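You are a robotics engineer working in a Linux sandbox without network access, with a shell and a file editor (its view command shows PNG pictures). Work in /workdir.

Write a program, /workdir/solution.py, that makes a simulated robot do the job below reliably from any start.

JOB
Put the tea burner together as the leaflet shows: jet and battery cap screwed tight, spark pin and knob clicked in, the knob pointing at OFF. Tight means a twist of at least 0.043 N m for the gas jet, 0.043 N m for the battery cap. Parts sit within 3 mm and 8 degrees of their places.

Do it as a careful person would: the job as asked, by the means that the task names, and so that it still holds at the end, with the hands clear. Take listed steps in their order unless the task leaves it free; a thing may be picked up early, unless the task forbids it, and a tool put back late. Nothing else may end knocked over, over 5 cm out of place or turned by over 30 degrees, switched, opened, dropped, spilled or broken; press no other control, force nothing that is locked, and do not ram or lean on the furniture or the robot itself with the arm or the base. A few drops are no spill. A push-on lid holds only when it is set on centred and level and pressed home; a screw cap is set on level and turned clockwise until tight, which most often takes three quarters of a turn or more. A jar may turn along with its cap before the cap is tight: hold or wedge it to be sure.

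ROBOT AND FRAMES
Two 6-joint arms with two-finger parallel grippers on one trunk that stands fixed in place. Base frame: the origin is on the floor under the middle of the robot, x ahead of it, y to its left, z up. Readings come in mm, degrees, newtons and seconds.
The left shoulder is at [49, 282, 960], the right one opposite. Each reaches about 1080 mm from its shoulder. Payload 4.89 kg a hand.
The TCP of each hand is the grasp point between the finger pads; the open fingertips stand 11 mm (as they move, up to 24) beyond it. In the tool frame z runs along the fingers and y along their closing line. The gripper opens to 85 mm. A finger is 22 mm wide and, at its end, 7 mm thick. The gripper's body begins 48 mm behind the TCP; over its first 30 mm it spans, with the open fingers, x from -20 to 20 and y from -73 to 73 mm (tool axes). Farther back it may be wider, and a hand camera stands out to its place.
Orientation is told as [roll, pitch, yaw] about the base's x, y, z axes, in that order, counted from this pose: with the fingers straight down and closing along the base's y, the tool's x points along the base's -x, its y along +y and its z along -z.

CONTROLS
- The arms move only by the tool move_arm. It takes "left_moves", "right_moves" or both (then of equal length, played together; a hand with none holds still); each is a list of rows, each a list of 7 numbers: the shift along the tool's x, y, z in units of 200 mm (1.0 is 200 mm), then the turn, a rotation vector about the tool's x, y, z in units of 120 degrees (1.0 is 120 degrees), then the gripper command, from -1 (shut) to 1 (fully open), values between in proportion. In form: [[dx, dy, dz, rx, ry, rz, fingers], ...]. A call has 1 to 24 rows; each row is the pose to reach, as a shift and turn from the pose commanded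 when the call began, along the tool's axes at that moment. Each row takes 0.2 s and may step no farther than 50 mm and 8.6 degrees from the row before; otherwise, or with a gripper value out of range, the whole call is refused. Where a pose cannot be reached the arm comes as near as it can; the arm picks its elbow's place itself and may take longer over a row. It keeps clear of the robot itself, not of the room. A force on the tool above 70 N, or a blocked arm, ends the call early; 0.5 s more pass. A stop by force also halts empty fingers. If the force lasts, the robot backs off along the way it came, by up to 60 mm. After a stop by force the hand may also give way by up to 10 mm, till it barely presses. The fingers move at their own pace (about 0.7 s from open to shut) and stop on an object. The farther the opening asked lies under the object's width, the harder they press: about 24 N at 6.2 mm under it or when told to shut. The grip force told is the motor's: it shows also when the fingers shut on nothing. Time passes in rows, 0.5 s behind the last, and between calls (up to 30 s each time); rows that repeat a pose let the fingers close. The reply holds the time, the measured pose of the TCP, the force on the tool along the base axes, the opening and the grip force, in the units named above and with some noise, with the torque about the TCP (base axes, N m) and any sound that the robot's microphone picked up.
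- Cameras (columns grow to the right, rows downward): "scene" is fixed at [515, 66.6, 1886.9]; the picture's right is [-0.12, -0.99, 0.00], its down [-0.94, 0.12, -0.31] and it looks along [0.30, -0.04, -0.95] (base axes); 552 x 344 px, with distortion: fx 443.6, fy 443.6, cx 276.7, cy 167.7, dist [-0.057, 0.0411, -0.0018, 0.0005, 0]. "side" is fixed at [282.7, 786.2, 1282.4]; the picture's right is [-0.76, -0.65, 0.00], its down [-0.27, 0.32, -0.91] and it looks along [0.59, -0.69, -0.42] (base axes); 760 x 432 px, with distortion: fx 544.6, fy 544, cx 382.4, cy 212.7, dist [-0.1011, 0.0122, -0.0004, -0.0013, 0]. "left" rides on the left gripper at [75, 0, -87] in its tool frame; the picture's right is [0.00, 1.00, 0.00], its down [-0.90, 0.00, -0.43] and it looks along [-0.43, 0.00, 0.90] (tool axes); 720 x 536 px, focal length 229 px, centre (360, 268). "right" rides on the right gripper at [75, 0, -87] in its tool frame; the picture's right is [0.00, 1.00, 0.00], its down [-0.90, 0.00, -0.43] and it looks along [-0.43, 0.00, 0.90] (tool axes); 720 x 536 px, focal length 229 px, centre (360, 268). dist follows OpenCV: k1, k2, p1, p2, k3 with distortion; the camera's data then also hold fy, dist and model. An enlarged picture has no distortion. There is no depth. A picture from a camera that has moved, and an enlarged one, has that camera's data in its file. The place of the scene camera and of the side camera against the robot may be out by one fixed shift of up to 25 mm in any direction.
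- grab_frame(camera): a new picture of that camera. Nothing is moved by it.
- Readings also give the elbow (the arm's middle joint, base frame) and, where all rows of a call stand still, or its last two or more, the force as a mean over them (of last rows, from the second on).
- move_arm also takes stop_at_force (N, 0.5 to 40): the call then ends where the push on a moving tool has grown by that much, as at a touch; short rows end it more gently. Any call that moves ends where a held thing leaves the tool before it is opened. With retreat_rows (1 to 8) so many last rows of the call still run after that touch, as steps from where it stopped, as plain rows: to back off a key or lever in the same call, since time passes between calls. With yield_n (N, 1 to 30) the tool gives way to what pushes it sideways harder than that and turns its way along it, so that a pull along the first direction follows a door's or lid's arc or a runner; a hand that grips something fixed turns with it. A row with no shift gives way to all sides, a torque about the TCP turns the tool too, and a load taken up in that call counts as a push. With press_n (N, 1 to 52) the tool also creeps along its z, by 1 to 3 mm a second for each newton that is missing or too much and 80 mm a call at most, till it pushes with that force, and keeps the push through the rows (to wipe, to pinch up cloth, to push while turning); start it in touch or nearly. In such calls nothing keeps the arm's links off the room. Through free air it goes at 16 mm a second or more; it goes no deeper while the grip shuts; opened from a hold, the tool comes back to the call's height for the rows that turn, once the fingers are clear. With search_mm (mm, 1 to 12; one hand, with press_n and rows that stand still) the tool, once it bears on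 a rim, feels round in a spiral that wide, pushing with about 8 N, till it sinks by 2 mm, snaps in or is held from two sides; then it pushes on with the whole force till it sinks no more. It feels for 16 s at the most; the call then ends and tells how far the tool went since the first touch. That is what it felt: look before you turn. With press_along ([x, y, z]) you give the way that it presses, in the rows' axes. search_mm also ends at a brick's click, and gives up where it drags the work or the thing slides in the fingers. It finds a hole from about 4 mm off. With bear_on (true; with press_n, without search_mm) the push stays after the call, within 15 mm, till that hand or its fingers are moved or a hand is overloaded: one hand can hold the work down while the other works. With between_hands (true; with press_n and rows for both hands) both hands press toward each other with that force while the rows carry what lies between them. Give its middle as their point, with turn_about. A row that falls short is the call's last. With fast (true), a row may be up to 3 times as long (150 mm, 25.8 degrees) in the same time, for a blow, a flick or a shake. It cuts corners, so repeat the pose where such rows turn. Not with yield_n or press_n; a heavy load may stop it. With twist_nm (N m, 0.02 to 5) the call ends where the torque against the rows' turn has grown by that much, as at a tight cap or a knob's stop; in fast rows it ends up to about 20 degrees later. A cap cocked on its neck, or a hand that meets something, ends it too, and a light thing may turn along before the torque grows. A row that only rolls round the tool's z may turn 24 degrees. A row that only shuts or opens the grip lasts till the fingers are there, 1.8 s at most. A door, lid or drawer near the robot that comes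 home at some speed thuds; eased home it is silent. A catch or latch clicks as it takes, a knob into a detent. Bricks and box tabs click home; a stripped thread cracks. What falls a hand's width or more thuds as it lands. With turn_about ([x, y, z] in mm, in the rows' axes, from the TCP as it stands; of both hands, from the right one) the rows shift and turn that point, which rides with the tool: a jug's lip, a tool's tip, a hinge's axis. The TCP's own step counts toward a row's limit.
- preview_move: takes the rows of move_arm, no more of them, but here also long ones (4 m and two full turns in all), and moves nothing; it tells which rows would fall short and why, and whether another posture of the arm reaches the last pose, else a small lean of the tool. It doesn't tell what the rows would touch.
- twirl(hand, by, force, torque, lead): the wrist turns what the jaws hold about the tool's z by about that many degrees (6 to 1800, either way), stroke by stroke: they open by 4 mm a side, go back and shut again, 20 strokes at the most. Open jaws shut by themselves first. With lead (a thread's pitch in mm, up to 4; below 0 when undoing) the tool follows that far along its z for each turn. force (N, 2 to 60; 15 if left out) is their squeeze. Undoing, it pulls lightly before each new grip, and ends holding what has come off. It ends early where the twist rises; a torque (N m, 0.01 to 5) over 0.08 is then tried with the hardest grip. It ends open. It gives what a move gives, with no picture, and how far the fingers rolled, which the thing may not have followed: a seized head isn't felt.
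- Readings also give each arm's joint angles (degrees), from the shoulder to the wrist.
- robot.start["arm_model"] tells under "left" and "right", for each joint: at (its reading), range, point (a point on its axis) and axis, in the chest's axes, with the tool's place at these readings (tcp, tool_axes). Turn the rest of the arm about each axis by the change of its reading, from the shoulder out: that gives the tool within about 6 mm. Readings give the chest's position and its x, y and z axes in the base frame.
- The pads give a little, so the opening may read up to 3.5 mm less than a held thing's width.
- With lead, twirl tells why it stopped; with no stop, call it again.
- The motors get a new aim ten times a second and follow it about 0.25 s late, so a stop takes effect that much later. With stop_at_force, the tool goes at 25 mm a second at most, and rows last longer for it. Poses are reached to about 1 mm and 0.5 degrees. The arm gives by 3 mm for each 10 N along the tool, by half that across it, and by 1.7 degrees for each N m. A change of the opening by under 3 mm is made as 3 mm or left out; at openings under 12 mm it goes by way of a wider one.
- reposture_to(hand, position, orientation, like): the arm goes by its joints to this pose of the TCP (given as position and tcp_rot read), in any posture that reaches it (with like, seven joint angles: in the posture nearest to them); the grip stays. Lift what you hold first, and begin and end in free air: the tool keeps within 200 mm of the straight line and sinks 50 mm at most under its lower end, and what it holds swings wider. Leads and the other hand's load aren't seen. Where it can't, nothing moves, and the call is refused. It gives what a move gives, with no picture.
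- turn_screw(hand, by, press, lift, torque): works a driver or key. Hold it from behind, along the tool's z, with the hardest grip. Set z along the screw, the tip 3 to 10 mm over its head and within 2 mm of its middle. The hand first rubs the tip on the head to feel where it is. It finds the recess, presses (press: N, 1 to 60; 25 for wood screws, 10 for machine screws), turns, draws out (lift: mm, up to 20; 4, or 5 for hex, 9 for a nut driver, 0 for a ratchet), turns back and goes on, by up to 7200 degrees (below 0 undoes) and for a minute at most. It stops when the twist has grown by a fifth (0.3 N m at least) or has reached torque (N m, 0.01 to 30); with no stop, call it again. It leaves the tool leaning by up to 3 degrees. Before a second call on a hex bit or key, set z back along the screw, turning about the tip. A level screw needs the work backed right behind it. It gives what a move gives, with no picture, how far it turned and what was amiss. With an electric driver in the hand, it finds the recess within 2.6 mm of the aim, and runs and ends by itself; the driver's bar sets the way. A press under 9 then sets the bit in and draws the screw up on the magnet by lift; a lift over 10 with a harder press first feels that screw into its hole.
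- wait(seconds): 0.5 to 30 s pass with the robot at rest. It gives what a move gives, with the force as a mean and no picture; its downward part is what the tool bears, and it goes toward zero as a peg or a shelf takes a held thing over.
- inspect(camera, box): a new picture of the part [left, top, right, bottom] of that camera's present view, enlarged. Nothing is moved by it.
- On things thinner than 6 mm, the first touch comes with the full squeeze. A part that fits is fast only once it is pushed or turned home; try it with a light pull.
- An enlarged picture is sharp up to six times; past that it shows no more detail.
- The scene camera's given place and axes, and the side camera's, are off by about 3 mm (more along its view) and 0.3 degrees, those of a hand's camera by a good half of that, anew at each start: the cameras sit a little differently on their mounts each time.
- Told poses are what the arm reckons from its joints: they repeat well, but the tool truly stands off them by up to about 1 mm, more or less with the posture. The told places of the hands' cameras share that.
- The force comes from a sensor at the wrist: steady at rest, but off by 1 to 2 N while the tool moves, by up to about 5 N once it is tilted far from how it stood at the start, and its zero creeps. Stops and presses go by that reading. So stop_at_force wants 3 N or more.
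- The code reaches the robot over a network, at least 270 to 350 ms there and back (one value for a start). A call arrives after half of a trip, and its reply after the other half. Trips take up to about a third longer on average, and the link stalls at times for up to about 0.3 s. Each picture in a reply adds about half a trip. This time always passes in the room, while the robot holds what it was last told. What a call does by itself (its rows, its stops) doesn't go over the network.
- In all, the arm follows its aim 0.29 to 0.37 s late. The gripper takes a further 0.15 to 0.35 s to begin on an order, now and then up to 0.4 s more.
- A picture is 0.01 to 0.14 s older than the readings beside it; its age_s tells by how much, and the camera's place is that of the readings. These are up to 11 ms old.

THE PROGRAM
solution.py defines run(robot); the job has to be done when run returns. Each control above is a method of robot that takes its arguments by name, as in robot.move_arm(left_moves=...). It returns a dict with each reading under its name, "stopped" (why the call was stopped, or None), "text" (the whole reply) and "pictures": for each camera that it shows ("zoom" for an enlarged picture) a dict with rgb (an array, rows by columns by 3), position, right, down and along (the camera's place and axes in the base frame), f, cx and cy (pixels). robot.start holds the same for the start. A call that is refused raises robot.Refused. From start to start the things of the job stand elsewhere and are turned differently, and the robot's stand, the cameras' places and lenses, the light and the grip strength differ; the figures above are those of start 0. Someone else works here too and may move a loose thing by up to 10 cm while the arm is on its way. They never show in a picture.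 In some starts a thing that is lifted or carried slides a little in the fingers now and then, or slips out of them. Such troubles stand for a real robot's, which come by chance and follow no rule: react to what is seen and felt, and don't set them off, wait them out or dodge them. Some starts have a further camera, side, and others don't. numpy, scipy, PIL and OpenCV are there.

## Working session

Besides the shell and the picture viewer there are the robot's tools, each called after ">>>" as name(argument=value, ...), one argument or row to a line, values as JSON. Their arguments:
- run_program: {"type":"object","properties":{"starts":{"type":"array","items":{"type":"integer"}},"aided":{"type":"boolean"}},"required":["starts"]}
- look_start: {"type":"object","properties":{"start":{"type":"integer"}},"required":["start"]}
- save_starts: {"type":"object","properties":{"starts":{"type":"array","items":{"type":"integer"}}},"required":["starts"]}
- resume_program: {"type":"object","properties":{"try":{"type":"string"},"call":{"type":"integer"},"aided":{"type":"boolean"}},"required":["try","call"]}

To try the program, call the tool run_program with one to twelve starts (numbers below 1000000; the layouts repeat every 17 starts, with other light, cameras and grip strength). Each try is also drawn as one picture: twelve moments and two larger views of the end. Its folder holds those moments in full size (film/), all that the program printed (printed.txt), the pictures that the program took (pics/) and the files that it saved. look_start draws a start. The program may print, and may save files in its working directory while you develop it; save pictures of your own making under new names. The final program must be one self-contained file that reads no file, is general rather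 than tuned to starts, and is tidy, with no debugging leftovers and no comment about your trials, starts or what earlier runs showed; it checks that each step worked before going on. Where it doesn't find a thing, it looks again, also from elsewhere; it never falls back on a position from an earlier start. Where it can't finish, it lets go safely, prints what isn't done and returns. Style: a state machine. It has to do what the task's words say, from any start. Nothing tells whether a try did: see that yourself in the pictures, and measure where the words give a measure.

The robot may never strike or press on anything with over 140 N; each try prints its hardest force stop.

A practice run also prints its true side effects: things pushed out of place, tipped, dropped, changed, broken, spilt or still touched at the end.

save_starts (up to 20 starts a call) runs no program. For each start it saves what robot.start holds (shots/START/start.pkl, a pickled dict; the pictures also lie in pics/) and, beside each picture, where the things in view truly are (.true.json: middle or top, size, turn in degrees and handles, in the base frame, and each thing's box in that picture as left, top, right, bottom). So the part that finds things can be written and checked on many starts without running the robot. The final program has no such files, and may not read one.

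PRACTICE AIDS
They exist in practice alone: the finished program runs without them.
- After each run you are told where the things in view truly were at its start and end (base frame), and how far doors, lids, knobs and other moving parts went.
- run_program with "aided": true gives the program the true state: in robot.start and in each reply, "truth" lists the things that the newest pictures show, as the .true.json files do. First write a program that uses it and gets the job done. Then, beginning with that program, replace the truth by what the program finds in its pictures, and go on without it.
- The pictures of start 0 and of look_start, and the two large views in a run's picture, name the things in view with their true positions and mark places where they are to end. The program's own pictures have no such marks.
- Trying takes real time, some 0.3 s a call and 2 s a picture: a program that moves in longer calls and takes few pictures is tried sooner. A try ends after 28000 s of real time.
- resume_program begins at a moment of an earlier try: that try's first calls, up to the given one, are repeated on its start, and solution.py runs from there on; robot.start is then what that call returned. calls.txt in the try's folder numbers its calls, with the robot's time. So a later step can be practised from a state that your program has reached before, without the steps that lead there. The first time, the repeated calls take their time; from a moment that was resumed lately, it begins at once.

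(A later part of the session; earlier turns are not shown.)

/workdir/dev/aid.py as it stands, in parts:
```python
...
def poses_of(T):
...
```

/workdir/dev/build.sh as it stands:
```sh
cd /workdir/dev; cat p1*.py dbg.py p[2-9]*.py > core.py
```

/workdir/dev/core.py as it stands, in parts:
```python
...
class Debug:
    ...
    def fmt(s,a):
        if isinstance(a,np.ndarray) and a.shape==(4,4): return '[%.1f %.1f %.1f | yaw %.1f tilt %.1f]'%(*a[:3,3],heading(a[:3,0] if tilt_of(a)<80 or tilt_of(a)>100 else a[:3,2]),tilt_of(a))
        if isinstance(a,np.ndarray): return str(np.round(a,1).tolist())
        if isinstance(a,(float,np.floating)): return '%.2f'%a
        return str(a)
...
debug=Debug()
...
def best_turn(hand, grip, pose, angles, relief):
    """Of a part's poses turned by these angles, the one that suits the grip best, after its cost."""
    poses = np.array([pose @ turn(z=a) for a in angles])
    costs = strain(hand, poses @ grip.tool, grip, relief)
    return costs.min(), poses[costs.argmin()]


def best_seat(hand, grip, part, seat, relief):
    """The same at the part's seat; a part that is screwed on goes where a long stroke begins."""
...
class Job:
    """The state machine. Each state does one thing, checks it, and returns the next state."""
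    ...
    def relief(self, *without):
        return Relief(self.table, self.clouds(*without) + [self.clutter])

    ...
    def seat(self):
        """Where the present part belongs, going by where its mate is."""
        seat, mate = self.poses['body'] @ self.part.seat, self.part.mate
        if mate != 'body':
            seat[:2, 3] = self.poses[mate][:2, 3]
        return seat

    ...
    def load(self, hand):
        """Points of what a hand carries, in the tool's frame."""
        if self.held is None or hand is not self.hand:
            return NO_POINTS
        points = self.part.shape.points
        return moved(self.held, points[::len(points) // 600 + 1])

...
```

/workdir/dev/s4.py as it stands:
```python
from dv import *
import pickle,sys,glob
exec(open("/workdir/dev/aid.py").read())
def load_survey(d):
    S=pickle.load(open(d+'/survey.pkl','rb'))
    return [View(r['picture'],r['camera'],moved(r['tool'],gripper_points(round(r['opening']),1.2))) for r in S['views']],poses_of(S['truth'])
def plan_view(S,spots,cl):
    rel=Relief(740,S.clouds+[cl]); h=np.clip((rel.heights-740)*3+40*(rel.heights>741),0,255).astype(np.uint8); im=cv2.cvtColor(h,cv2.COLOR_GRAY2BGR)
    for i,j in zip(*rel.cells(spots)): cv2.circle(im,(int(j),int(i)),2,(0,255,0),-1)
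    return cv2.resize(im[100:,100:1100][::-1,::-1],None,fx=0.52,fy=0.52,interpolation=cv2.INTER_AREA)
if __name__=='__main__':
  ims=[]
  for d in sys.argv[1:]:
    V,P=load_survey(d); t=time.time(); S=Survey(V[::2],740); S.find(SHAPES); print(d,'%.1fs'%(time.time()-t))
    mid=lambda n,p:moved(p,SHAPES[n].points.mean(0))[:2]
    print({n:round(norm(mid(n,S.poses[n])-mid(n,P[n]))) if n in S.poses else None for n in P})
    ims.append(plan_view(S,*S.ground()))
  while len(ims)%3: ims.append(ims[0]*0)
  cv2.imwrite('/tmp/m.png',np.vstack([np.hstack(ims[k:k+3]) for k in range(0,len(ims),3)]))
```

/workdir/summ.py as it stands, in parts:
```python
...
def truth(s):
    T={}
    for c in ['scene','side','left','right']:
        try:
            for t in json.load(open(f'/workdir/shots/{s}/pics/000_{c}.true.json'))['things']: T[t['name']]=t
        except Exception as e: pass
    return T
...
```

```bash
cd /workdir/dev && cat p7_survey.py dbg.py
```

```text
# ---------------------------------------------------------------- finding things on the table

def ramp(value, none, full):
    return np.clip((value - none) / (full - none), 0, 1)


def paint_maps(view, table):
    """For each paint, how much each pixel looks like it; colours are judged against the table's."""
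    tone = np.log(cv2.GaussianBlur(view.rgb.astype(np.float32), (0, 0), 0.6) + 8)
    pixels = view.project(lattice(620, 1100, -500, 500, table, table, 10))[0]
    columns, rows = pixels[view.inside(pixels)].astype(int).T
    light, green, blue = np.moveaxis(tone - np.median(tone[rows, columns], 0), 2, 0)
    red = light - green
    yellow = green - blue - 0.2 * red
    return {
        TABLE: ramp(np.abs(red), 0.26, 0.14) * ramp(np.abs(yellow), 0.16, 0.08) * ramp(light, -1.2, -0.8),
        BLACK: ramp(light, -0.45, -0.8) * ramp(np.abs(yellow), 0.3, 0.2),
        GREY: ramp(red, -0.15, -0.3) * ramp(np.abs(yellow), 0.25, 0.12) * ramp(light, -1.1, -0.7),
        YELLOW: ramp(yellow, 0.1, 0.22),
        RED: ramp(red, 0.18, 0.35) * ramp(yellow, 0.2, 0.05),
        BLUE: ramp(yellow, -0.12, -0.3) * ramp(red, 0.2, 0.0)}


class Chart:
    """A picture of the table laid out on the floor plan, without what has been accounted for."""

    CELL, CORNER, SIZE, BORDER = 2.0, np.array([540.0, -720.0]), (350, 700), 110

    def __init__(self, view, table):
        self.view, self.table = view, table
        self.paints = paint_maps(view, table)
        self.open = np.ones((view.height, view.width), np.float32)
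        self.layers = {}
        self.cover(view.fingers, 9)

    def cover(self, cloud, margin=2):
        """Takes a thing's picture out of the search."""
        pixels, depth = self.view.project(cloud)
        columns, rows = np.rint(pixels[self.view.inside(pixels) & (depth > 1)]).astype(int).T
        mask = np.ones_like(self.open)
        mask[rows, columns] = 0
        self.open = self.open * cv2.erode(mask, np.ones((2 * margin - 1,) * 2, np.uint8))
        self.layers = {}

    def layer(self, paint, height):
        """The paint (or, for None, what is in sight at all) along the rays through a level plane."""
        if (paint, height) not in self.layers:
            corners = np.array([[0, 0], [0, 1], [1, 0], [1, 1]], np.float32) * 50 + 150
            places = np.column_stack([self.CORNER + (corners - self.BORDER) * self.CELL, np.full(4, self.table + height)])
            local = (places - self.view.eye) @ self.view.axes.T
            pixels = self.view.centre + self.view.focal * local[:, :2] / local[:, 2:]
            warp = cv2.getPerspectiveTransform(corners[:, ::-1].copy(), pixels.astype(np.float32))
            picture = self.open if paint is None else self.paints[paint] * self.open
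            size = [int(n) for n in np.add(self.SIZE, 2 * self.BORDER)[::-1]]
            self.layers[paint, height] = cv2.warpPerspective(picture, warp, size, flags=cv2.INTER_LINEAR | cv2.WARP_INVERSE_MAP)
        return self.layers[paint, height]

    def window(self, layer, offset=(0, 0)):
        i, j = np.rint(np.divide(offset, self.CELL)).astype(int) + self.BORDER
        return layer[i:i + self.SIZE[0], j:j + self.SIZE[1]]

    def match(self, stencil, yaw):
        """For each cell, how well the stencil's paint lies there with bare table on all sides."""
        inner, paint, sides, top = stencil
        score = sum(self.window(self.layer(paint, 3 * round(z / 3)), (x, y)) for x, y, z in moved(turn(z=yaw), inner))
        bare, seen = (np.maximum(self.layer(kind, 0), self.layer(kind, top)) for kind in (TABLE, None))
        for side in sides:
            offsets = moved(turn(z=yaw), side)[:, :2]
            score *= (1 + sum(self.window(bare, at) for at in offsets)) / (1 + sum(self.window(seen, at) for at in offsets))
        return score / len(inner)

    def likeness(self, shape, pose, past):
        """How far the picture bears out a shape's paints, less for a shape that is mostly hidden."""
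        points = moved(pose, shape.points)
        facing, seen = (self.view.toward(pose, clouds).shows(points, points) for clouds in ((), past))
        columns, rows = np.rint(self.view.project(points[seen])[0]).astype(int).T
        borne = sum(self.paints[paint][rows, columns][shape.paint[seen] == paint].sum() for paint in set(shape.paint))
        return float(borne / (0.7 * seen.sum() + 0.3 * max(facing.sum(), 0.3 * len(points))))


def stencil_of(shape):
    """Points inside a resting shape with their paints, points round it, and its height."""
    cell, margin = Chart.CELL, 6
    corner = shape.points[:, :2].min(0) - margin * cell
    cells = tuple(np.rint((shape.points[:, :2] - corner) / cell).astype(int).T)
    size = np.max(cells, 1) + margin + 1
    main = np.bincount(shape.paint).argmax()
    low, high = np.full(size, np.inf), np.full(size, -np.inf)
    np.minimum.at(low, cells, np.where(shape.paint == main, shape.points[:, 2], 1e3))
    np.maximum.at(high, cells, np.where(shape.paint == main, shape.points[:, 2], -1e3))
    solid = np.isfinite(low).astype(np.uint8)
    depth, gap = (cv2.distanceTransform(mask, cv2.DIST_L2, 3) for mask in (solid, 1 - solid))
    inner, outer = np.argwhere((depth > 1.2) & (high >= low)), np.argwhere((gap > 1.2) & (gap < 3.2))
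    inner, outer = (np.random.default_rng(0).permutation(found)[:count] for found, count in ((inner, 70), (outer, 56)))
    heights = 0.25 * low[tuple(inner.T)] + 0.75 * high[tuple(inner.T)]
    outer = outer[np.argsort((np.arctan2(*((outer - size / 2) / size).T) + np.pi / 4) % (2 * np.pi))]
    sides = np.array_split(np.pad(corner + outer * cell, ((0, 0), (0, 1))), 4)
    return np.column_stack([corner + inner * cell, heights]), main, sides, round(high.max())


def breadth(shape):
    return float(np.ptp(shape.points[:, :2], axis=0).max())


def is_round(points):
    """Whether these points look about as wide from every side."""
    widths = np.ptp(points[::5] @ circle(1, 0, 0.3).T, axis=0)
    return widths.max() < 1.2 * widths.min()


def settle(view, name, pose, reach, past, trust_turn=False):
    """Fits a resting thing to a picture, trying each turn of it that looks much alike from above."""
    shape, view = SHAPES[name], view.toward(pose, past)
    points = moved(pose, shape.points)
    middle = (points.min(0) + points.max(0)) / 2
    period = 360 // len(PARTS[name].symmetry) if name in PARTS and tilt_of(pose) < 45 else 360
    if period == 360 // len(ROUND):
        return fit_shape(view, shape, pose, motions_of(x=reach, y=reach), 2)
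    turns = (0,) if trust_turn else range(0, period, 20) if is_round(points) else BOTH_WAYS
    spread = 4 if trust_turn else 12
    fits = [fit_shape(view, shape, turned_about(pose, middle, turn(z=a)), motions_of(x=reach, y=reach, c=spread), 3) for a in turns]
    return max(fits, key=lambda fit: fit[1])


class Survey:
    """What pictures from high over the table show on it."""

    TALL = 320.0

    def __init__(self, views, table):
        self.charts = [Chart(view, table) for view in views]
        self.table = table
        self.poses, self.clouds = {}, []

    def accept(self, name, pose):
        self.poses[name] = pose
        self.clouds.append(moved(pose, SHAPES[name].points))
        for chart in self.charts:
            chart.cover(self.clouds[-1])

    def guesses(self, shape, rest):
        """The places where the colours best suit a shape that rests in this way."""
        resting = shape.at(rest)
        stencil, yaws = stencil_of(resting), [0] if is_round(resting.points) and shape is not BODY else range(0, 180, 10)
        scores = np.array([np.max([chart.match(stencil, yaw) for chart in self.charts], 0) for yaw in yaws])
        enough, apart = max(0.15, 0.55 * scores.max()), int(breadth(resting) / 2 / Chart.CELL) + 5
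        for _ in range(3):
            k, i, j = np.unravel_index(scores.argmax(), scores.shape)
            if scores[k, i, j] > enough:
                place = Chart.CORNER + Chart.CELL * np.array([i, j])
                yield float(scores[k, i, j]), shift(*place, self.table) @ turn(z=yaws[k]) @ rest
            scores[:, max(i - apart, 0):i + apart, max(j - apart, 0):j + apart] = 0

    def likeliest(self, name):
        """A thing's likeliest pose, after its score by colours and edges."""
        shape, found = SHAPES[name], [(0.0, None)]
        guesses = [guess for rest in (PARTS[name].rests if name in PARTS else [np.eye(4)]) for guess in self.guesses(shape, rest)]
        if name == 'spark pin' and 'block' in self.poses:
            guesses.append((0.8, self.poses['block'] @ PIN_IN_BLOCK))
        for match, pose in guesses:
            chart = max(self.charts, key=lambda chart: chart.likeness(shape, pose, self.clouds))
            pose, edges = settle(chart.view, name, pose, 5 + breadth(shape) / 30, self.clouds)
            found.append((match * edges * chart.likeness(shape, pose, self.clouds), pose))
        debug.say('   ', name, sorted([round(f[0], 2) for f in found[1:]])[::-1]) #DBG
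        return max(found, key=lambda entry: entry[0])

    def find(self, names):
        """Accounts for the things, the large and the plain to see first."""
        names = sorted(names, key=lambda name: -breadth(SHAPES[name]))
        for enough in (0.3, 0.17, 0.07):
            for name in names:
                if name not in self.poses:
                    score, pose = self.likeliest(name)
                    if score > enough:
                        self.accept(name, pose)

    def ground(self):
        """Spots well inside the table top, and points high over whatever else stands on it."""
        bare, seen = (np.max([chart.window(chart.layer(paint, 0)) for chart in self.charts], 0) > 0.5 for paint in (TABLE, None))
        brush = np.ones((9, 9), np.uint8)
        patches = cv2.morphologyEx(bare.astype(np.uint8), cv2.MORPH_OPEN, np.ones((21, 21), np.uint8))
        top = np.zeros_like(patches)
        if patches.any():
            cv2.fillConvexPoly(top, cv2.convexHull(cv2.findNonZero(patches)), 1)
        inland = cv2.distanceTransform(np.pad(top, 1), cv2.DIST_L2, 5)[1:-1, 1:-1] * Chart.CELL
        unknown = cv2.morphologyEx(((inland > 12) & seen & ~bare).astype(np.uint8), cv2.MORPH_OPEN, brush)
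        spots = Chart.CORNER + 10 * Chart.CELL * np.argwhere(((inland > 70) & bare)[::10, ::10])
        clutter = Chart.CORNER + Chart.CELL * np.argwhere(unknown)
        return spots, np.column_stack([clutter, np.full(len(clutter), self.table + self.TALL)])


import pickle, time, types, os
class Debug:
    lenient=False
    def __init__(s): s.n=0; s.t=0; s.k=0; s.views=[]; s.truth={}; s.quiet=False
    def fmt(s,a):
        if isinstance(a,np.ndarray) and a.shape==(4,4): return '[%.1f %.1f %.1f | yaw %.1f tilt %.1f]'%(*a[:3,3],heading(a[:3,0] if tilt_of(a)<80 or tilt_of(a)>100 else a[:3,2]),tilt_of(a))
        if isinstance(a,np.ndarray): return str(np.round(a,1).tolist())
        if isinstance(a,(float,np.floating)): return '%.2f'%a
        return str(a)
    def say(s,*a):
        line='%3d %5.1f '%(s.n,s.t)+' '.join(map(s.fmt,a))
        if os.environ.get('SAY'): print(line)
        else:
            with open('log.txt','a') as f: f.write(line+'\n')
    def called(s,control,args,reply):
        s.n+=1; s.t=reply.get('time',s.t)
        for t in reply.get('truth') or []: s.truth[t['name']]=t
        if control in('inspect','grab_frame'): return
        h='left' if 'left_moves' in args or args.get('hand')=='left' else 'right'
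        opts={k:(np.round(v,2).tolist() if isinstance(v,list) else v) for k,v in args.items() if 'moves' not in k and k!='hand'}
        extra=[l for l in reply['text'].split('\n') if l and not l.startswith(('left','right','chest','time','truth'))]
        s.say('    >',h[0],len(args.get(h+'_moves',[])),opts or '',reply[h+'_position'],reply[h+'_tcp_rot'],'F',reply[h+'_wrist_force'],'T',reply[h+'_torque'],'w',reply[h+'_grip_width'],reply[h+'_gripper_force'],' | '.join(extra)[:420])
    def looked(s,hand,view):
        view.tag=s.n
        c=np.eye(4); c[:3,:3]=view.axes.T; c[:3,3]=view.eye
        s.views.append(dict(n=s.n,hand=hand.name,camera=c,tool=hand.pose,opening=hand.opening,fits=[],picture=dict(rgb=cv2.imencode('.png',view.rgb)[1],f=view.focal,cx=view.centre[0]+.5,cy=view.centre[1]+.5),truth=dict(s.truth)))
        s.im=np.clip(view.rgb[::-1,::-1,::-1]*1.25,0,255).astype(np.uint8).copy(); s.line=0
    def draw(s,im,view,name,p,col=(0,255,0)):
        v=view if np.ndim(view.screen) else view.toward(p)
        for u in [view.width-1,view.height-1]-view.project(v.visible_edges(SHAPES[name],p)[:,0])[0]:
            cv2.circle(im,(int(u[0]*16),int(u[1]*16)),10,col,-1,cv2.LINE_AA,4)
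    def fitted(s,view,label,name,p,score,before):
        s.say(label.upper(),name,p,score,'moved',(p-before)[:3,3],'turn',turn_of(p@inv(before)))
        s.views[-1]['fits'].append((label,name,p,score,before)); pickle.dump(s.views[-1],open('view_%03d.pkl'%s.n,'wb'))
        s.draw(s.im,view,name,p,{'mate':(255,255,0),'slid':(0,0,255),'neighbour':(255,255,0)}.get(label,(0,255,0))); s.line+=1
        cv2.putText(s.im,'%d %s %s %.2f'%(s.n,label,name,score),(5,26*s.line),0,0.8,(0,255,255),2); cv2.imwrite('fit_%03d.jpg'%s.n,s.im)
    def surveyed(s,views,survey):
        ims=[]
        for v,r in zip(views,s.views[-len(views):]):
            im=v.rgb[::-1,::-1,::-1].copy(); pickle.dump(r,open('view_%03d.pkl'%r['n'],'wb'))
            for n,p in survey.poses.items():
                if n!='body' or True: s.draw(im,v,n,p)
            ims.append(im)
        cv2.imwrite('survey_%03d.jpg'%s.n,np.hstack(ims))
        s.say('SURVEY',*[x for n,p in survey.poses.items() for x in (n,p[:2,3].round())])
    def planned(s,name,m):
        d=lambda p:'%s spare %d roll %d'%(s.fmt(p),*m.hand.posture(p)[:2])
        s.say('PLAN',name,m.hand.name,'final' if m.final else 'VIA','w',m.grip.width,m.grip.opening,'pick',d(m.source@m.grip.tool),'place',d(m.target@m.grip.tool))
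    def screwed(s,*a): pass
    def entered(s,job,state):
        s.say('== '+state.__name__)
        d={k:v for k,v in job.__dict__.items() if k not in('readings','hands','move')}
        m=job.move
        ck=dict(job=d,state=state.__name__,n=s.n,t=s.t,latest={k:v for k,v in job.readings.latest.items() if k not in('pictures','truth')},
            hands=[dict({k:v for k,v in h.__dict__.items() if k not in('readings','lens')},lens=(h.lens.width,h.lens.height,h.lens.focal)) for h in job.hands],
            move=m and dict(m.__dict__,hand=job.hands.index(m.hand),grip=m.grip.__dict__))
        if s.n!=getattr(s,'saved',-1): pickle.dump(ck,open('ck_%03d.pkl'%s.n,'wb'))
        s.saved=s.n
    def restore(s,robot,ck):
        job=Job.__new__(Job); job.__dict__.update(ck['job']); s.n,s.t=ck['n'],ck['t']
        job.readings=Readings(robot); job.readings.latest={**ck['latest'],**robot.start}; job.hands=[]
        for d in ck['hands']:
            h=Hand.__new__(Hand); h.__dict__.update(d); h.readings=job.readings; h.lens=types.SimpleNamespace(**dict(zip(('width','height','focal'),d['lens']))); job.hands.append(h)
        m=ck['move']; job.move=m and Move(**dict(m,hand=job.hands[m['hand']],grip=Grip(**m['grip'])))
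        return job,getattr(job,ck['state'])
debug=Debug()
```

```bash
cd /workdir/dev && cat p8_job.py; cat t10.py; cat resume.py
```

```text
# ---------------------------------------------------------------- the job

USUAL_TABLE = 740.0
LOOKOUTS = ((780, 250), (780, 130), (780, 390), (700, 250))
SEEN, GLIMPSED = 0.4, 0.25
TWIST = 0.1
PATIENCE = 8


class Job:
    """The state machine. Each state does one thing, checks it, and returns the next state."""

    def __init__(self, robot):
        self.readings = Readings(robot)
        self.hands = [Hand(self.readings, name) for name in ('left', 'right')]
        self.table, self.table_felt = USUAL_TABLE, False
        self.poses, self.spots, self.clutter = {}, NO_POINTS[:, :2], NO_POINTS
        self.todo, self.done = list(PARTS), []
        self.setbacks, self.misses = [], 0
        self.move = self.held = None

    # What is known

    @property
    def part(self):
        return PARTS[self.todo[0]]

    @property
    def hand(self):
        return self.move.hand

    def clouds(self, *without):
        return [moved(pose, SHAPES[name].points) for name, pose in self.poses.items() if name not in without]

    def relief(self, *without):
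        return Relief(self.table, self.clouds(*without) + [self.clutter])

    def update(self, name, pose):
        """Notes a thing's pose; the fitted parts go along with the body."""
        for fitted in self.done if name == 'body' else ():
            self.poses[fitted] = pose @ inv(self.poses['body']) @ self.poses[fitted]
        self.poses[name] = pose

    def seat(self):
        """Where the present part belongs, going by where its mate is."""
        seat, mate = self.poses['body'] @ self.part.seat, self.part.mate
        if mate != 'body':
            seat[:2, 3] = self.poses[mate][:2, 3]
        return seat

    def rests(self, near):
        """Poses on the bare table in which the present part can be put down, each with its cost."""
        rest = self.part.rests[-1] if tilt_of(near) > 45 else np.eye(4)
        room = self.relief(self.part.name).room(self.spots) - breadth(self.part.shape.at(rest)) / 2
        costs = np.linalg.norm(self.spots - near[:2, 3], axis=1) / 250 + np.maximum(70 - room, 0) / 25
        costs[room < 15] = np.inf
        for _ in range(5):
            if np.isfinite(costs).any():
                spot, cost = self.spots[costs.argmin()], costs.min()
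                costs[np.linalg.norm(self.spots - spot, axis=1) < 90] = np.inf
                for yaw in ROUND if tilt_of(rest) > 45 else range(0, 360 // len(self.part.symmetry), 15):
                    yield shift(*spot, self.table) @ turn(z=yaw) @ rest, cost

    def holding(self):
        return self.held is not None and abs(self.hand.opening - self.move.grip.width) < min(5, self.move.grip.width / 2)

    def height(self):
        """How far the held part is over its target."""
        return (self.hand.pose @ self.held - self.move.target)[2, 3]

    def load(self, hand):
        """Points of what a hand carries, in the tool's frame."""
        if self.held is None or hand is not self.hand:
            return NO_POINTS
        points = self.part.shape.points
        return moved(self.held, points[::len(points) // 600 + 1])

    def park(self, hand):
        spot = shift(470, hand.side * 400, self.table + 240) @ FINGERS_DOWN
        if norm((hand.pose - spot)[:3, 3]) > 30:
            hand.travel(spot, self.relief(), opening=WIDE_OPEN)

    def setback(self, trouble, remedy):
        """The state that deals with a trouble, unless this step has had too many."""
        self.setbacks.append(trouble)
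        debug.say('SETBACK', self.todo[0], trouble, '->', remedy.__name__) #DBG
        return remedy if len(self.setbacks) <= PATIENCE else self.give_up

    # Finding things

    def survey(self):
        """Looks over the whole table with both hands' cameras; after a miss, from elsewhere."""
        x, y = LOOKOUTS[self.misses % len(LOOKOUTS)]
        for hand in sorted(self.hands, key=lambda hand: hand.side * hand.pose[1, 3]):
            lookout = shift(x, hand.side * y, self.table + 425) @ turn(y=-10) @ FINGERS_DOWN
            hand.travel(lookout, self.relief(), self.load(hand), None if len(self.load(hand)) else WIDE_OPEN)
        if not self.holding():
            self.held = None
        views = []
        for hand in self.hands:
            middle = hand.pose[1, 3]
            views.append(hand.look(lattice(585, 1210, middle - 330, middle + 330, self.table, self.table, 700), 0))
            views[-1].fingers = np.vstack([views[-1].fingers, moved(hand.pose, self.load(hand))])
        survey = Survey(views, self.table)
        survey.find(['body'])
        if 'body' in survey.poses:
            self.update('body', survey.poses['body'])
            for name in self.done:
                survey.accept(name, self.poses[name])
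            survey.find(['block'] + self.todo[self.held is not None:])
            self.poses = survey.poses
            self.spots, self.clutter = survey.ground()
        debug.surveyed(views, survey) #DBG
        if 'body' not in survey.poses or (self.held is None and self.part.name not in self.poses):
            self.misses += 1
            return self.setback('it was not found' if survey.poses else 'the body was not found', self.survey)
        if not self.table_felt:
            return self.feel_table
        return self.choose if self.held is None else self.aim

    def feel_table(self):
        """Learns the table's height by a light touch on a bare spot."""
        self.table_felt = True
        if len(self.spots) == 0:
            return self.choose
        hand, relief = self.hands[1], self.relief()
        worth = np.minimum(relief.room(self.spots), 70) - np.linalg.norm(self.spots - hand.pose[:2, 3], axis=1) / 10
        touch = shift(*self.spots[worth.argmax()], self.table + tip_reach(SHUT)) @ FINGERS_DOWN
        hand.travel(raised(touch, 40), relief, opening=SHUT)
        touched = hand.play(paced([hand.pose, raised(touch, 6)], 4) + paced([raised(touch, 6), raised(touch, -25)], 1.5), stop_at_force=4)
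        error = (hand.pose - touch)[2, 3] if touched else 0.0
        debug.say('TABLE', touched, error) #DBG
        hand.rise(40)
        self.table += error
        self.poses = {name: raised(pose, error) for name, pose in self.poses.items()}
        return self.survey if abs(error) > 4 else self.choose

    # Taking a part

    def choose(self):
        """Picks the hand and the grip for the next part."""
        if not self.todo:
            return self.finish
        name = self.part.name
        if name not in self.poses:
            return self.survey
        self.move = plan_move(self.hands, self.part, self.poses[name], self.seat(), self.relief(name), self.rests(self.poses[name]))
        if self.move is None:
            self.misses += 1
            return self.setback('no grip on it is free', self.survey)
        debug.planned(name, self.move) #DBG
        for hand in self.hands:
            if hand is not self.hand:
                self.park(hand)
        return self.approach

    def approach(self):
        """Hovers over the part and takes a close look at it and its neighbours."""
        part, hand, move = self.part, self.hand, self.move
        relief, tool = self.relief(), move.source @ move.grip.tool
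        lift = max(relief.overlap(tool, gripper_points(round(move.grip.opening), 4), ROOMY) + 15, 30)
        hand.travel(hand.within_reach(raised(tool, lift)), relief, opening=move.grip.opening)
        points = moved(move.source, part.shape.points[::20])
        view = hand.look(points, 22)
        pose, score = settle(view, part.name, self.poses[part.name], 9, self.clouds(part.name))
        debug.fitted(view, 'seen', part.name, pose, score, self.poses[part.name]) #DBG
        if score < SEEN:
            return self.setback('it was not where it had been', self.survey)
        self.poses[part.name] = pose
        for name in set(self.poses) - {part.name, 'body', *self.done}:
            if Relief(self.table, [moved(self.poses[name], SHAPES[name].points)]).under(points, ROOMY).max() > self.table:
                near, score = settle(view, name, self.poses[name], 6, self.clouds(name), trust_turn=True)
                debug.fitted(view, 'neighbour', name, near, score, self.poses[name]) #DBG
                if score > SEEN:
                    self.poses[name] = near
        planned = move.source
        move.source = min((pose @ turn(z=a) for a in part.symmetry), key=lambda p: norm(turn_of(inv(planned) @ p)))
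        change = rows_between(tool, move.source @ move.grip.tool, 1.5, 3)
        free = np.isfinite(strain(hand, move.source[None] @ move.grip.tool, move.grip, self.relief(part.name))[0])
        if change > 8 or (change > 1 and not free):
            return self.setback('it lay otherwise than it had seemed', self.choose)
        return self.pick

    def pick(self):
        hand, move = self.hand, self.move
        tool = move.source @ move.grip.tool
        above = raised(tool, min((hand.pose - tool)[2, 3], 25))
        hand.go(above, tool, stop_at_force=8)
        if norm((hand.pose - tool)[:3, 3]) > 2.5:
            hand.rise(40)
            return self.setback('something was in the way of the fingers', self.survey)
        hand.set_fingers(SHUT)
        self.held = shift(*(inv(hand.pose) @ tool)[:3, 3] * [1, 0, 1]) @ inv(move.grip.tool)
        if not self.holding():
            return self.setback('the fingers did not close on it', self.let_go)
        del self.poses[self.part.name]
        return self.carry

    # Putting it in its place

    def aim(self):
        """Chooses anew where to take the held part: to its seat if the present grip allows, else to the table."""
        part, hand, move = self.part, self.hand, self.move
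        grip, relief = Grip(inv(self.held), move.grip.width, move.grip.opening, 0), self.relief()
        cost, move.target = best_seat(hand, grip, part, self.seat(), relief)
        move.final = bool(np.isfinite(cost))
        for other in self.hands:
            if other is not hand:
                self.park(other)
        return self.carry if move.final else self.put_down

    def put_down(self):
        part, hand, move = self.part, self.hand, self.move
        grip, relief = Grip(inv(self.held), move.grip.width, move.grip.opening, 0), self.relief()
        options = [(*best_turn(hand, grip, rest, part.symmetry, relief), cost) for rest, cost in self.rests(move.source)]
        options = [(strained + cost, pose) for strained, pose, cost in options if np.isfinite(strained)]
        move.target, move.final = min(options, key=lambda o: o[0])[1] if options else move.source, False
        return self.carry

    def carry(self):
        hand, move = self.hand, self.move
        height = self.part.entry + 12 if move.final else 15
        hand.travel(raised(move.target, height) @ inv(self.held), self.relief(), self.load(hand))
        if not self.holding():
            return self.setback('it slipped out of the fingers', self.let_go)
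        return self.sight if move.final else self.lower

    def sight(self):
        """Measures the held part and its mate in one picture."""
        part, hand, move = self.part, self.hand, self.move
        expected = hand.pose @ self.held
        outline = part.shape.points[::20]
        view = hand.look(np.vstack([moved(expected, outline), moved(move.target, outline), moved(move.target, circle(30, 0, 10))]))
        pinch = moved(hand.pose, [0, 0, tip_reach(move.grip.width) - 5])
        close = view.toward(expected)
        pose, score = fit_shape(close, part.shape, expected, motions_of(hand.pose, x=1.5, b=3, z=0.4, y=0.4, a=2, c=2), 2, pinch)
        debug.fitted(view, 'held', part.name, pose, score, expected) #DBG
        slid, better = fit_shape(close, part.shape, expected, motions_of(hand.pose, x=9, z=9, b=16, y=0.5, a=3, c=3), 3, pinch)
        debug.say('   loose', slid, better, (slid - pose)[:3, 3]) #DBG
        if better > score + 0.1:
            pose, score = slid, better
            debug.fitted(view, 'slid', part.name, pose, score, expected) #DBG
        if score < GLIMPSED:
            return self.setback('it could not be made out in the fingers', self.put_down)
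        self.held = inv(hand.pose) @ pose
        before, mate = self.seat(), self.poses[part.mate]
        behind = view.toward(move.target, self.clouds(part.mate) + [moved(pose, part.shape.points)])
        turning = {} if part.mate != 'body' and len(PARTS[part.mate].symmetry) == len(ROUND) else {'c': 0.6}
        mate, score = fit_shape(behind, SHAPES[part.mate], mate, motions_of(x=6, y=6, **turning, z=0.3), 2, move.target[:3, 3])
        debug.fitted(behind, 'mate', part.mate, mate, score, self.poses[part.mate]) #DBG
        if score < GLIMPSED:
            return self.setback(f'the {part.mate} was not where it had been', self.survey)
        mate[2, 3] = self.poses[part.mate][2, 3]
        self.update(part.mate, mate)
        move.target = self.seat() @ inv(before) @ move.target
        return self.lower

    def lower(self):
        """Lowers the part till it touches, and feels for the way in if that is too early."""
        part, hand, move = self.part, self.hand, self.move
        tool = move.target @ inv(self.held)
        entry, proud = (part.entry, part.proud) if move.final else (2, 0)
        over, near = raised(tool, entry + 5), raised(tool, min(entry, 8) + 1)
        hand.go(over)
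        touched = hand.play(paced([over, near], 3) + paced([near, raised(tool, -6)], 1.6), stop_at_force=5)
        debug.say('LOWERED', touched, 'height', self.height(), 'off', (hand.pose @ self.held - move.target)[:2, 3]) #DBG
        if not self.holding():
            return self.setback('it slipped out of the fingers', self.let_go)
        if not move.final:
            return self.release
        if self.height() > proud + 1.8:
            hand.press_down(8, 4)
            debug.say('SEARCHED height', self.height(), 'off', (hand.pose @ self.held - move.target)[:2, 3]) #DBG
        if self.height() > proud + 1.8 and not debug.lenient or not touched:
            return self.setback('it did not go down to its seat', self.carry)
        return self.screw if part.pitch else self.click if part.proud else self.release

    def click(self):
        hand = self.hand
        hand.press_down(30, 2)
        debug.say('PRESSED height', self.height(), self.readings.latest['text'], [k for k in self.readings.latest if 'left' not in k and 'right' not in k]) #DBG
        home = hand.pose
        hand.play([home] * 3)
        pushing = hand.force[2]
        hand.play([raised(home, 1.5)] * 3)
        debug.say('PULLED', pushing, hand.force[2], self.height()) #DBG
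        hand.play([raised(hand.pose, -1.5)])
        return self.release

    def screw(self):
        """Turns the part clockwise, stroke by stroke, till the twist rises twice in a row."""
        part, hand, move = self.part, self.hand, self.move
        proud, turned, angle, stopped = min(self.height(), part.proud), 0.0, 0.0, False
        home = move.target @ inv(self.held)

        def tool(at, done):
            return raised(turned_about(home, move.target[:3, 3], turn(z=at)), max(proud - 0.7 - part.pitch * done / 360, 0))

        angles = np.arange(-360, 361, 5)
        barred = angles[~np.isfinite(strain(hand, np.array([tool(a, 0) for a in angles]), move.grip, self.relief()))]
        least, most = barred[barred < -10].max(initial=-320) + 5, barred[barred > 10].min(initial=320) - 5
        step = 360 / len(part.symmetry)
        debug.say('SWEEP', least, most) #DBG
        while turned < 360 * (part.proud / part.pitch + 2) and most - least >= step:
            if angle - least < (20 if stopped else 5):
                back = angle + (most - angle) // step * step
                hand.set_fingers(move.grip.opening)
                hand.play([tool(a, turned) for a in (*np.arange(angle, back, 15)[1:], back, back)], fast=True)
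                hand.set_fingers(SHUT)
                angle = back
                if abs(hand.opening - move.grip.width) > 3:
                    return self.setback('it came off its thread', self.let_go)
            confirming, goal = stopped, max(least, angle - 20) if stopped else least
            path = np.linspace(angle, goal, math.ceil((angle - goal) / (2 if confirming else 7.5)) + 1)[1:]
            stopped = hand.play([tool(a, turned + angle - a) for a in path], twist_nm=TWIST)
            reached = least - 15 + (heading(hand.pose[:3, 1]) - heading(home[:3, 1]) - least + 15) % 360
            turned, angle = turned + angle - reached, reached
            debug.say('STROKE', stopped, 'angle', angle, 'turned', turned, 'height', self.height()) #DBG
            if stopped and confirming:
                move.target = move.target @ turn(z=angle)
                debug.screwed(self, tool, angle, turned) #DBG
                return self.release
        return self.setback('it did not come tight', self.let_go)

    def release(self):
        hand, move = self.hand, self.move
        self.poses[self.part.name], self.held = move.target, None
        hand.set_fingers(move.grip.opening)
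        hand.rise(45)
        return self.check if move.final else self.choose

    def check(self):
        """Looks whether the part sits in its place."""
        part, hand, move = self.part, self.hand, self.move
        view = hand.look(moved(move.target, part.shape.points[::20]), 15).toward(move.target, self.clouds(part.name))
        turning = {} if len(part.symmetry) == len(ROUND) else {'c': 30 if part.pitch else 8}
        pose, score = fit_shape(view, part.shape, move.target, motions_of(x=4, y=4, **turning, z=2, a=3, b=3), 2 + len(turning))
        debug.fitted(view, 'check', part.name, pose, score, move.target) #DBG
        self.done.append(self.todo.pop(0))
        self.setbacks = []
        return self.choose

    # Troubles, and the end

    def let_go(self):
        """Opens a hand that has lost its part, and backs off to look again."""
        self.held = None
        self.hand.set_fingers(self.move.grip.opening)
        self.hand.rise(45)
        return self.survey

    def give_up(self):
        if self.holding():
            self.put_down()
            self.carry()
            self.lower()
            self.release()
        print(f'Stopped at the {self.part.name}: {self.setbacks[-1]}. Not done: {", ".join(self.todo)}.')
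        return self.finish

    def finish(self):
        for hand in sorted(self.hands, key=lambda hand: hand.side * hand.pose[1, 3]):
            self.park(hand)
        if not self.todo:
            print('The tea burner is put together.')


def run(robot):
    job = Job(robot)
    state = job.survey
    while state:
        debug.entered(job, state) #DBG
        state = state()
"""plans for all parts, from survey pictures"""
import os; os.environ['SAY']='1'
from s4 import *
class R: pass
for d in sys.argv[1:]:
    V,P=load_survey(d); r=R(); r.start=pickle.load(open('/workdir/shots/%d/start.pkl'%(int(d.split('start')[1])%17),'rb'))
    say=debug.say; debug.say=lambda *a:None
    job=Job(r); S=Survey(V[::2],740); S.find(SHAPES); job.poses=S.poses; job.spots,job.clutter=S.ground(); print(d)
    while job.todo:
        n=job.todo[0]
        for k in range(3):
            t=time.time(); m=plan_move(job.hands,job.part,job.poses[n],job.seat(),job.relief(n),job.rests(job.poses[n]))
            dd=lambda p:'tilt %2d spare %3d roll %4d'%(180-tilt_of(p),*m.hand.posture(p)[:2])
            print('  %-12s'%n,(m.hand.name,m.final,m.grip.width,m.grip.opening,dd(m.source@m.grip.tool),dd(m.target@m.grip.tool)) if m else None,'%.1fs'%(time.time()-t))
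            job.poses[n]=m.target if m else job.seat()
            if not m or m.final: break
        job.done.append(job.todo.pop(0))
def run(robot):
    job,state=debug.restore(robot,CK)
    while state:
        debug.entered(job,state); state=state()
```

```bash
cd /workdir/dev && cat s4.py dv.py aid.py fake.py; ls ../runs ../runs/012_start102 ../shots/0 ../shots/0/pics
```

```text
from dv import *
import pickle,sys,glob
exec(open("/workdir/dev/aid.py").read())
def load_survey(d):
    S=pickle.load(open(d+'/survey.pkl','rb'))
    return [View(r['picture'],r['camera'],moved(r['tool'],gripper_points(round(r['opening']),1.2))) for r in S['views']],poses_of(S['truth'])
def plan_view(S,spots,cl):
    rel=Relief(740,S.clouds+[cl]); h=np.clip((rel.heights-740)*3+40*(rel.heights>741),0,255).astype(np.uint8); im=cv2.cvtColor(h,cv2.COLOR_GRAY2BGR)
    for i,j in zip(*rel.cells(spots)): cv2.circle(im,(int(j),int(i)),2,(0,255,0),-1)
    return cv2.resize(im[100:,100:1100][::-1,::-1],None,fx=0.52,fy=0.52,interpolation=cv2.INTER_AREA)
if __name__=='__main__':
  ims=[]
  for d in sys.argv[1:]:
    V,P=load_survey(d); t=time.time(); S=Survey(V[::2],740); S.find(SHAPES); print(d,'%.1fs'%(time.time()-t))
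    mid=lambda n,p:moved(p,SHAPES[n].points.mean(0))[:2]
    print({n:round(norm(mid(n,S.poses[n])-mid(n,P[n]))) if n in S.poses else None for n in P})
    ims.append(plan_view(S,*S.ground()))
  while len(ims)%3: ims.append(ims[0]*0)
  cv2.imwrite('/tmp/m.png',np.vstack([np.hstack(ims[k:k+3]) for k in range(0,len(ims),3)]))
import os,time,sys
os.system('sh /workdir/dev/build.sh')

from mont import mont
from core import *
def overlay(view,items,crop=None,out=640,gain=1.3):
    P=np.vstack([moved(p,s.edges[:,0]) for s,p in items]); uv=view.project(P)[0]; uv=uv[view.inside(uv)]
    if crop is None:
        lo,hi=uv.min(0),uv.max(0); c=(lo+hi)/2; r=(hi-lo).max()/2*1.15+4
    else: c,r=np.array(crop[:2]),crop[2]
    k=out/2/r
    M=np.array([[-k,0,out/2+k*c[0]],[0,-k,out/2+k*c[1]]])
    im=cv2.warpAffine(np.clip(view.rgb[...,::-1]*gain,0,255).astype(np.uint8),M,(out,out),flags=cv2.INTER_CUBIC)
    for s,p in items:
        e=view.visible_edges(s,p,[moved(q,x.points) for x,q in items if x is not s])[:,0]
        for u in view.project(e)[0]@M[:,:2].T+M[:,2]:
            cv2.circle(im,(int(u[0]*16),int(u[1]*16)),12,(0,255,0),-1,cv2.LINE_AA,4)
    return im
def pstr(p): return '[%.1f %.1f %.1f] yaw %.1f tilt %.1f'%(*p[:3,3],heading(p[:3,0]),tilt_of(p))

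def bundle(views,make,x0,pose_of=None,sig=None,iters=(0.8,0.6,0.4,0.3,0.25,0.2,0.2),hidden=()):
    """fit the parameters of make(x)->Shape in world to several views"""
    from scipy.spatial import cKDTree
    x=np.array(x0,float); I=np.eye(4); sig=np.ones(len(x))*1.5 if sig is None else np.array(sig,float)
    for soft in iters:
        S=make(x); Sd=[make(x+0.05*np.eye(len(x))[k]) for k in range(len(x))]
        A=np.diag(1/sig**2); b=(np.array(x0)-x)/sig**2; sc=[]
        for v in views:
            E=v.visible_edges(S,I,hidden)
            if len(E)<8: continue
            es=EdgeScan(v,E,np.zeros(3),motions_of(x=1,y=1,z=1),2.0)
            G=[]
            for D in Sd:
                F=D.outline(v.eye); j=cKDTree(F[:,0]).query(E[:,0])[1]
                d=F[j,0]-E[:,0]; d-=F[j,1]*((d*F[j,1]).sum(1,keepdims=True))
                n=np.linalg.norm(d,axis=1); d[n>0.15]=0
                d[n<0.002]=0
                G.append((es.gain*d).sum(1)/0.05)
            G=np.stack(G,1)
            w,t,f=es.pull(np.zeros(3),soft); w=w*0.2
            A+=G.T@(G*w[:,None]); b+=G.T@(w*t); sc.append(np.minimum(f,1).mean())
        x+=np.linalg.solve(A,b)
    return x,np.sqrt(np.diag(np.linalg.inv(A))),np.round(sc,2)
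import pickle,glob
np.set_printoptions(suppress=True,linewidth=200)
def run_views(run):
    d=glob.glob('/workdir/runs/%s*'%run)[0]; out={}
    recs=pickle.load(open(d+'/views.pkl','rb')); files=sorted(glob.glob(d+'/pics/*_zoom.png'))
    for r,f in zip(recs,files):
        v=View(load(f),r['camera']); v.blockers=moved(r['tool'],gripper_points(round(r['opening']),1.2)); v.rec=r; out[r['n']]=v
    return out
def rebased(v,T):
    """the view as if the frame T were the world"""
    import copy
    w=copy.copy(v); w.axes=v.axes@T[:3,:3]; w.eye=moved(inv(T),v.eye); w.blockers=moved(inv(T),v.blockers); return w
def refine(items,make,x0,n=3,out=None,**mot):
    """items: (view, pose); poses are refitted sideways only"""
    x=np.array(x0,float); items=list(items)
    for _ in range(n):
        S=make(x); items=[(v,fit_shape(v,S,p,motions_of(**(mot or dict(x=2,y=2,c=1))),search=2)[0]) for v,p in items]
        x,s,sc=bundle([rebased(v,p) for v,p in items],make,x,iters=(0.4,0.25,0.15,0.15))
    print(x.round(2),sc); [print('   ',pstr(p)) for v,p in items]
    return [overlay(v,[(make(x),p)],out=480) for v,p in items]
NAMES={'tea burner body':'body','tea pan trivet':'trivet','parts block':'block'}
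def poses_of(T):
    P={}
    for n,t in T.items():
        n=NAMES.get(n,n); c=t['centre']
        if n not in SHAPES: continue
        p=shift(c[0],c[1],t['foot_top_z'][0])@turn(z=t['yaw']+(90 if n in('body','drip ring','gas knob','block') else 0))
        if n=='body': p=p@shift(21.7)
        if n=='spark pin' and t['tilt']>45: p=shift(c[0],c[1],740)@turn(z=t['yaw'])@PIN_LYING
        P[n]=p
    return P
def steps(job,name,*which):
    job.part=BY_NAME[name]
    for w in which: getattr(job,w)()
"""kinematic stand-in for catching plain coding errors"""
import pickle,sys,os,importlib.util,numpy as np,json
sys.path.insert(0,'/workdir'); from summ import truth
sp=importlib.util.spec_from_file_location('sol','/workdir/solution.py'); S=importlib.util.module_from_spec(sp); sys.modules['sol']=S; sp.loader.exec_module(S)
from scipy.spatial.transform import Rotation as Rot
class Fake:
    class Refused(Exception): pass
    def __init__(s,k):
        s.start=pickle.load(open(f'/workdir/shots/{k}/start.pkl','rb')); s.start['truth']=list(truth(k).values()); s.s=dict(s.start); s.s['text']=''
    def pose(s,h):
        T=S.shift(*s.s[h+'_position']); T[:3,:3]=Rot.from_euler('xyz',s.s[h+'_tcp_rot'],degrees=True).as_matrix(); return T@S.FINGERS_DOWN
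    def move_arm(s,**k):
        for h in('left','right'):
            if h+'_moves' in k:
                rows=np.array(k[h+'_moves']); assert 1<=len(rows)<=24; T0=s.pose(h); prev=np.eye(4); m=3 if k.get('fast') else 1
                for r in rows:
                    D=S.shift(*r[:3]*200)@S.turn(*r[3:6]*120); d=S.inv(prev)@D; prev=D
                    assert S.norm(d[:3,3])<=50*m and S.norm(S.turn_of(d))<=8.6*m,(d,len(rows))
                T=T0@D; s.s[h+'_position']=T[:3,3].round(1).tolist(); s.s[h+'_tcp_rot']=Rot.from_matrix((T@S.FINGERS_DOWN)[:3,:3]).as_euler('xyz',degrees=True).round(1).tolist()
                s.s[h+'_grip_width']=(rows[-1,6]+1)*42.5; s.s['time']+=0.9+0.2*len(rows)
        return dict(s.s)
    def twirl(s,**k): return dict(s.s)
    def wait(s,**k): return dict(s.s)
    def inspect(s,camera,box):
        p=dict(s.start['pictures'][camera]); k=720/(box[2]-box[0]); p['f']*=k; p['cx']=(360-box[0])*k; p['cy']=(268-box[1])*k; p['rgb']=p['rgb']*0
        return {'pictures':{'zoom':p},'text':''}
os.makedirs('/tmp/fk',exist_ok=True); os.chdir('/tmp/fk'); S.run(Fake(int(sys.argv[1])))
../runs:
002_start0
003_start0
004_start0
006_start1
007_start11
007_start12
008_start1
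009_start1
010_start1
011_start1
012_start102
012_start103
012_start104
012_start105
012_start106
012_start107

../runs/012_start102:
calls.txt
film
film.png
pics
printed.txt
solution.py
survey.pkl

../shots/0:
pics
start.pkl

../shots/0/pics:
000_left.json
000_left.png
000_left.true.json
000_right.json
000_right.png
000_right.true.json
000_scene.json
000_scene.png
000_scene.true.json
000_side.json
000_side.png
000_side.true.json
```

View /workdir/start0/pics/000_scene.png

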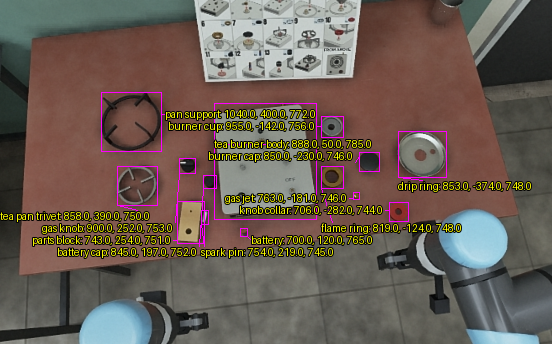

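```bash
cd /workdir/dev && cat > t11.py <<'EOF'
import os; os.environ['SAY']='1'
from s4 import *
sys.path.insert(0,'/workdir'); from summ import truth
class R: pass
def job_of(k):
    r=R(); r.start=pickle.load(open('/workdir/shots/%d/start.pkl'%k,'rb'))
    job=Job(r); job.poses=poses_of(truth(k))
    g=np.array([(x,y) for x in range(660,1100,20) for y in range(-560,561,20)],float); job.spots=g
    return job
if __name__=='__main__':
    debug.say=lambda *a:None
    job=job_of(int(sys.argv[1]))
    for n in ('gas jet','drip ring'):
        job.poses[n]=job.seat(); job.done.append(job.todo.pop(0))
    part=job.part; rel=job.relief(part.name)
    for hand in job.hands:
        for g in part.grips:
            a=best_turn(hand,g,job.poses[part.name],part.symmetry,rel); b=best_seat(hand,g,part,job.seat(),rel)
            print(hand.name,g.width,g.opening,debug.fmt(g.tool),'%.1f %.1f'%(a[0],b[0]))
EOF
python t11.py 2 | head -60
```

```text
left 10 26 [0.0 0.0 41.7 | yaw 180.0 tilt 180.0] inf inf
left 10 18 [0.0 0.0 41.7 | yaw 180.0 tilt 180.0] inf inf
left 10 26 [1.8 0.0 42.7 | yaw 180.0 tilt 174.0] inf 2.2
left 10 18 [1.8 0.0 42.7 | yaw 180.0 tilt 174.0] inf 2.1
left 10 26 [-1.8 0.0 42.7 | yaw -180.0 tilt 174.0] inf 0.4
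left 10 18 [-1.8 0.0 42.7 | yaw -180.0 tilt 174.0] inf 0.4
left 10 26 [3.7 0.0 43.4 | yaw 180.0 tilt 168.0] inf 1.4
left 10 18 [3.7 0.0 43.4 | yaw 180.0 tilt 168.0] inf 1.4
left 10 26 [-3.7 0.0 43.4 | yaw -180.0 tilt 168.0] inf 0.4
left 10 18 [-3.7 0.0 43.4 | yaw -180.0 tilt 168.0] inf 0.4
left 10 26 [5.8 0.0 43.9 | yaw 180.0 tilt 162.0] inf 1.8
left 10 18 [5.8 0.0 43.9 | yaw 180.0 tilt 162.0] inf 1.4
left 10 26 [-5.8 0.0 43.9 | yaw -180.0 tilt 162.0] inf 0.8
left 10 18 [-5.8 0.0 43.9 | yaw -180.0 tilt 162.0] inf 0.8
left 10 26 [8.0 0.0 44.0 | yaw 180.0 tilt 155.0] inf 2.6
left 10 18 [8.0 0.0 44.0 | yaw 180.0 tilt 155.0] inf 2.1
left 10 26 [-8.0 0.0 44.0 | yaw -180.0 tilt 155.0] inf 1.6
left 10 18 [-8.0 0.0 44.0 | yaw -180.0 tilt 155.0] inf 1.6
left 10 26 [8.2 0.0 43.7 | yaw 180.0 tilt 147.0] inf 3.5
left 10 18 [8.2 0.0 43.7 | yaw 180.0 tilt 147.0] inf 3.3
left 10 26 [-8.2 0.0 43.7 | yaw -180.0 tilt 147.0] inf 2.7
left 10 18 [-8.2 0.0 43.7 | yaw -180.0 tilt 147.0] inf 2.7
left 10 26 [-20.7 0.0 22.5 | yaw 0.0 tilt 90.0] 4.6 inf
left 10 18 [-20.7 0.0 22.5 | yaw 0.0 tilt 90.0] 4.6 inf
left 10 26 [-20.7 0.0 22.5 | yaw 0.0 tilt 90.0] 3.4 inf
left 10 18 [-20.7 0.0 22.5 | yaw 0.0 tilt 90.0] 3.4 inf
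left 10 26 [-22.9 0.0 25.2 | yaw 180.0 tilt 108.0] 2.9 inf
left 10 18 [-22.9 0.0 25.2 | yaw 180.0 tilt 108.0] 2.9 inf
left 10 26 [-22.9 0.0 19.8 | yaw -180.0 tilt 72.0] inf inf
left 10 18 [-22.9 0.0 19.8 | yaw -180.0 tilt 72.0] inf inf
left 10 26 [-22.9 0.0 19.8 | yaw -0.0 tilt 72.0] inf inf
left 10 18 [-22.9 0.0 19.8 | yaw -0.0 tilt 72.0] inf inf
left 10 26 [-22.9 -0.0 25.2 | yaw -0.0 tilt 108.0] 1.7 inf
left 10 18 [-22.9 -0.0 25.2 | yaw -0.0 tilt 108.0] 1.7 inf
left 10 26 [-22.4 0.0 29.4 | yaw 180.0 tilt 126.0] 5.3 inf
left 10 18 [-22.4 0.0 29.4 | yaw 180.0 tilt 126.0] 5.3 11.0
left 10 26 [-22.4 0.0 15.6 | yaw -180.0 tilt 54.0] inf inf
left 10 18 [-22.4 0.0 15.6 | yaw -180.0 tilt 54.0] inf inf
left 10 26 [-22.4 0.0 15.6 | yaw -0.0 tilt 54.0] inf inf
left 10 18 [-22.4 0.0 15.6 | yaw -0.0 tilt 54.0] inf inf
left 10 26 [-22.4 -0.0 29.4 | yaw -0.0 tilt 126.0] 4.1 inf
left 10 18 [-22.4 -0.0 29.4 | yaw -0.0 tilt 126.0] 4.1 11.1
left 10 26 [-21.2 0.0 32.2 | yaw 180.0 tilt 135.0] 7.2 8.4
left 10 18 [-21.2 0.0 32.2 | yaw 180.0 tilt 135.0] 7.2 8.4
left 10 26 [-21.2 0.0 12.8 | yaw -180.0 tilt 45.0] inf inf
left 10 18 [-21.2 0.0 12.8 | yaw -180.0 tilt 45.0] inf inf
left 10 26 [-21.2 0.0 12.8 | yaw -0.0 tilt 45.0] inf inf
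left 10 18 [-21.2 0.0 12.8 | yaw -0.0 tilt 45.0] inf inf
left 10 26 [-21.2 -0.0 32.2 | yaw -0.0 tilt 135.0] 7.4 inf
left 10 18 [-21.2 -0.0 32.2 | yaw -0.0 tilt 135.0] 7.4 8.9
left 10 26 [-19.4 0.0 34.7 | yaw 180.0 tilt 144.0] 9.4 4.1
left 10 18 [-19.4 0.0 34.7 | yaw 180.0 tilt 144.0] 9.4 4.1
left 10 26 [-19.4 0.0 10.3 | yaw -180.0 tilt 36.0] inf inf
left 10 18 [-19.4 0.0 10.3 | yaw -180.0 tilt 36.0] inf inf
left 10 26 [-19.4 0.0 10.3 | yaw -0.0 tilt 36.0] inf inf
left 10 18 [-19.4 0.0 10.3 | yaw -0.0 tilt 36.0] inf inf
left 10 26 [-19.4 -0.0 34.7 | yaw -0.0 tilt 144.0] inf 7.1
left 10 18 [-19.4 -0.0 34.7 | yaw -0.0 tilt 144.0] inf 4.6
left 39 55 [-19.0 -5.5 19.5 | yaw 0.0 tilt 90.0] inf inf
left 39 47 [-19.0 -5.5 19.5 | yaw 0.0 tilt 90.0] inf inf
```

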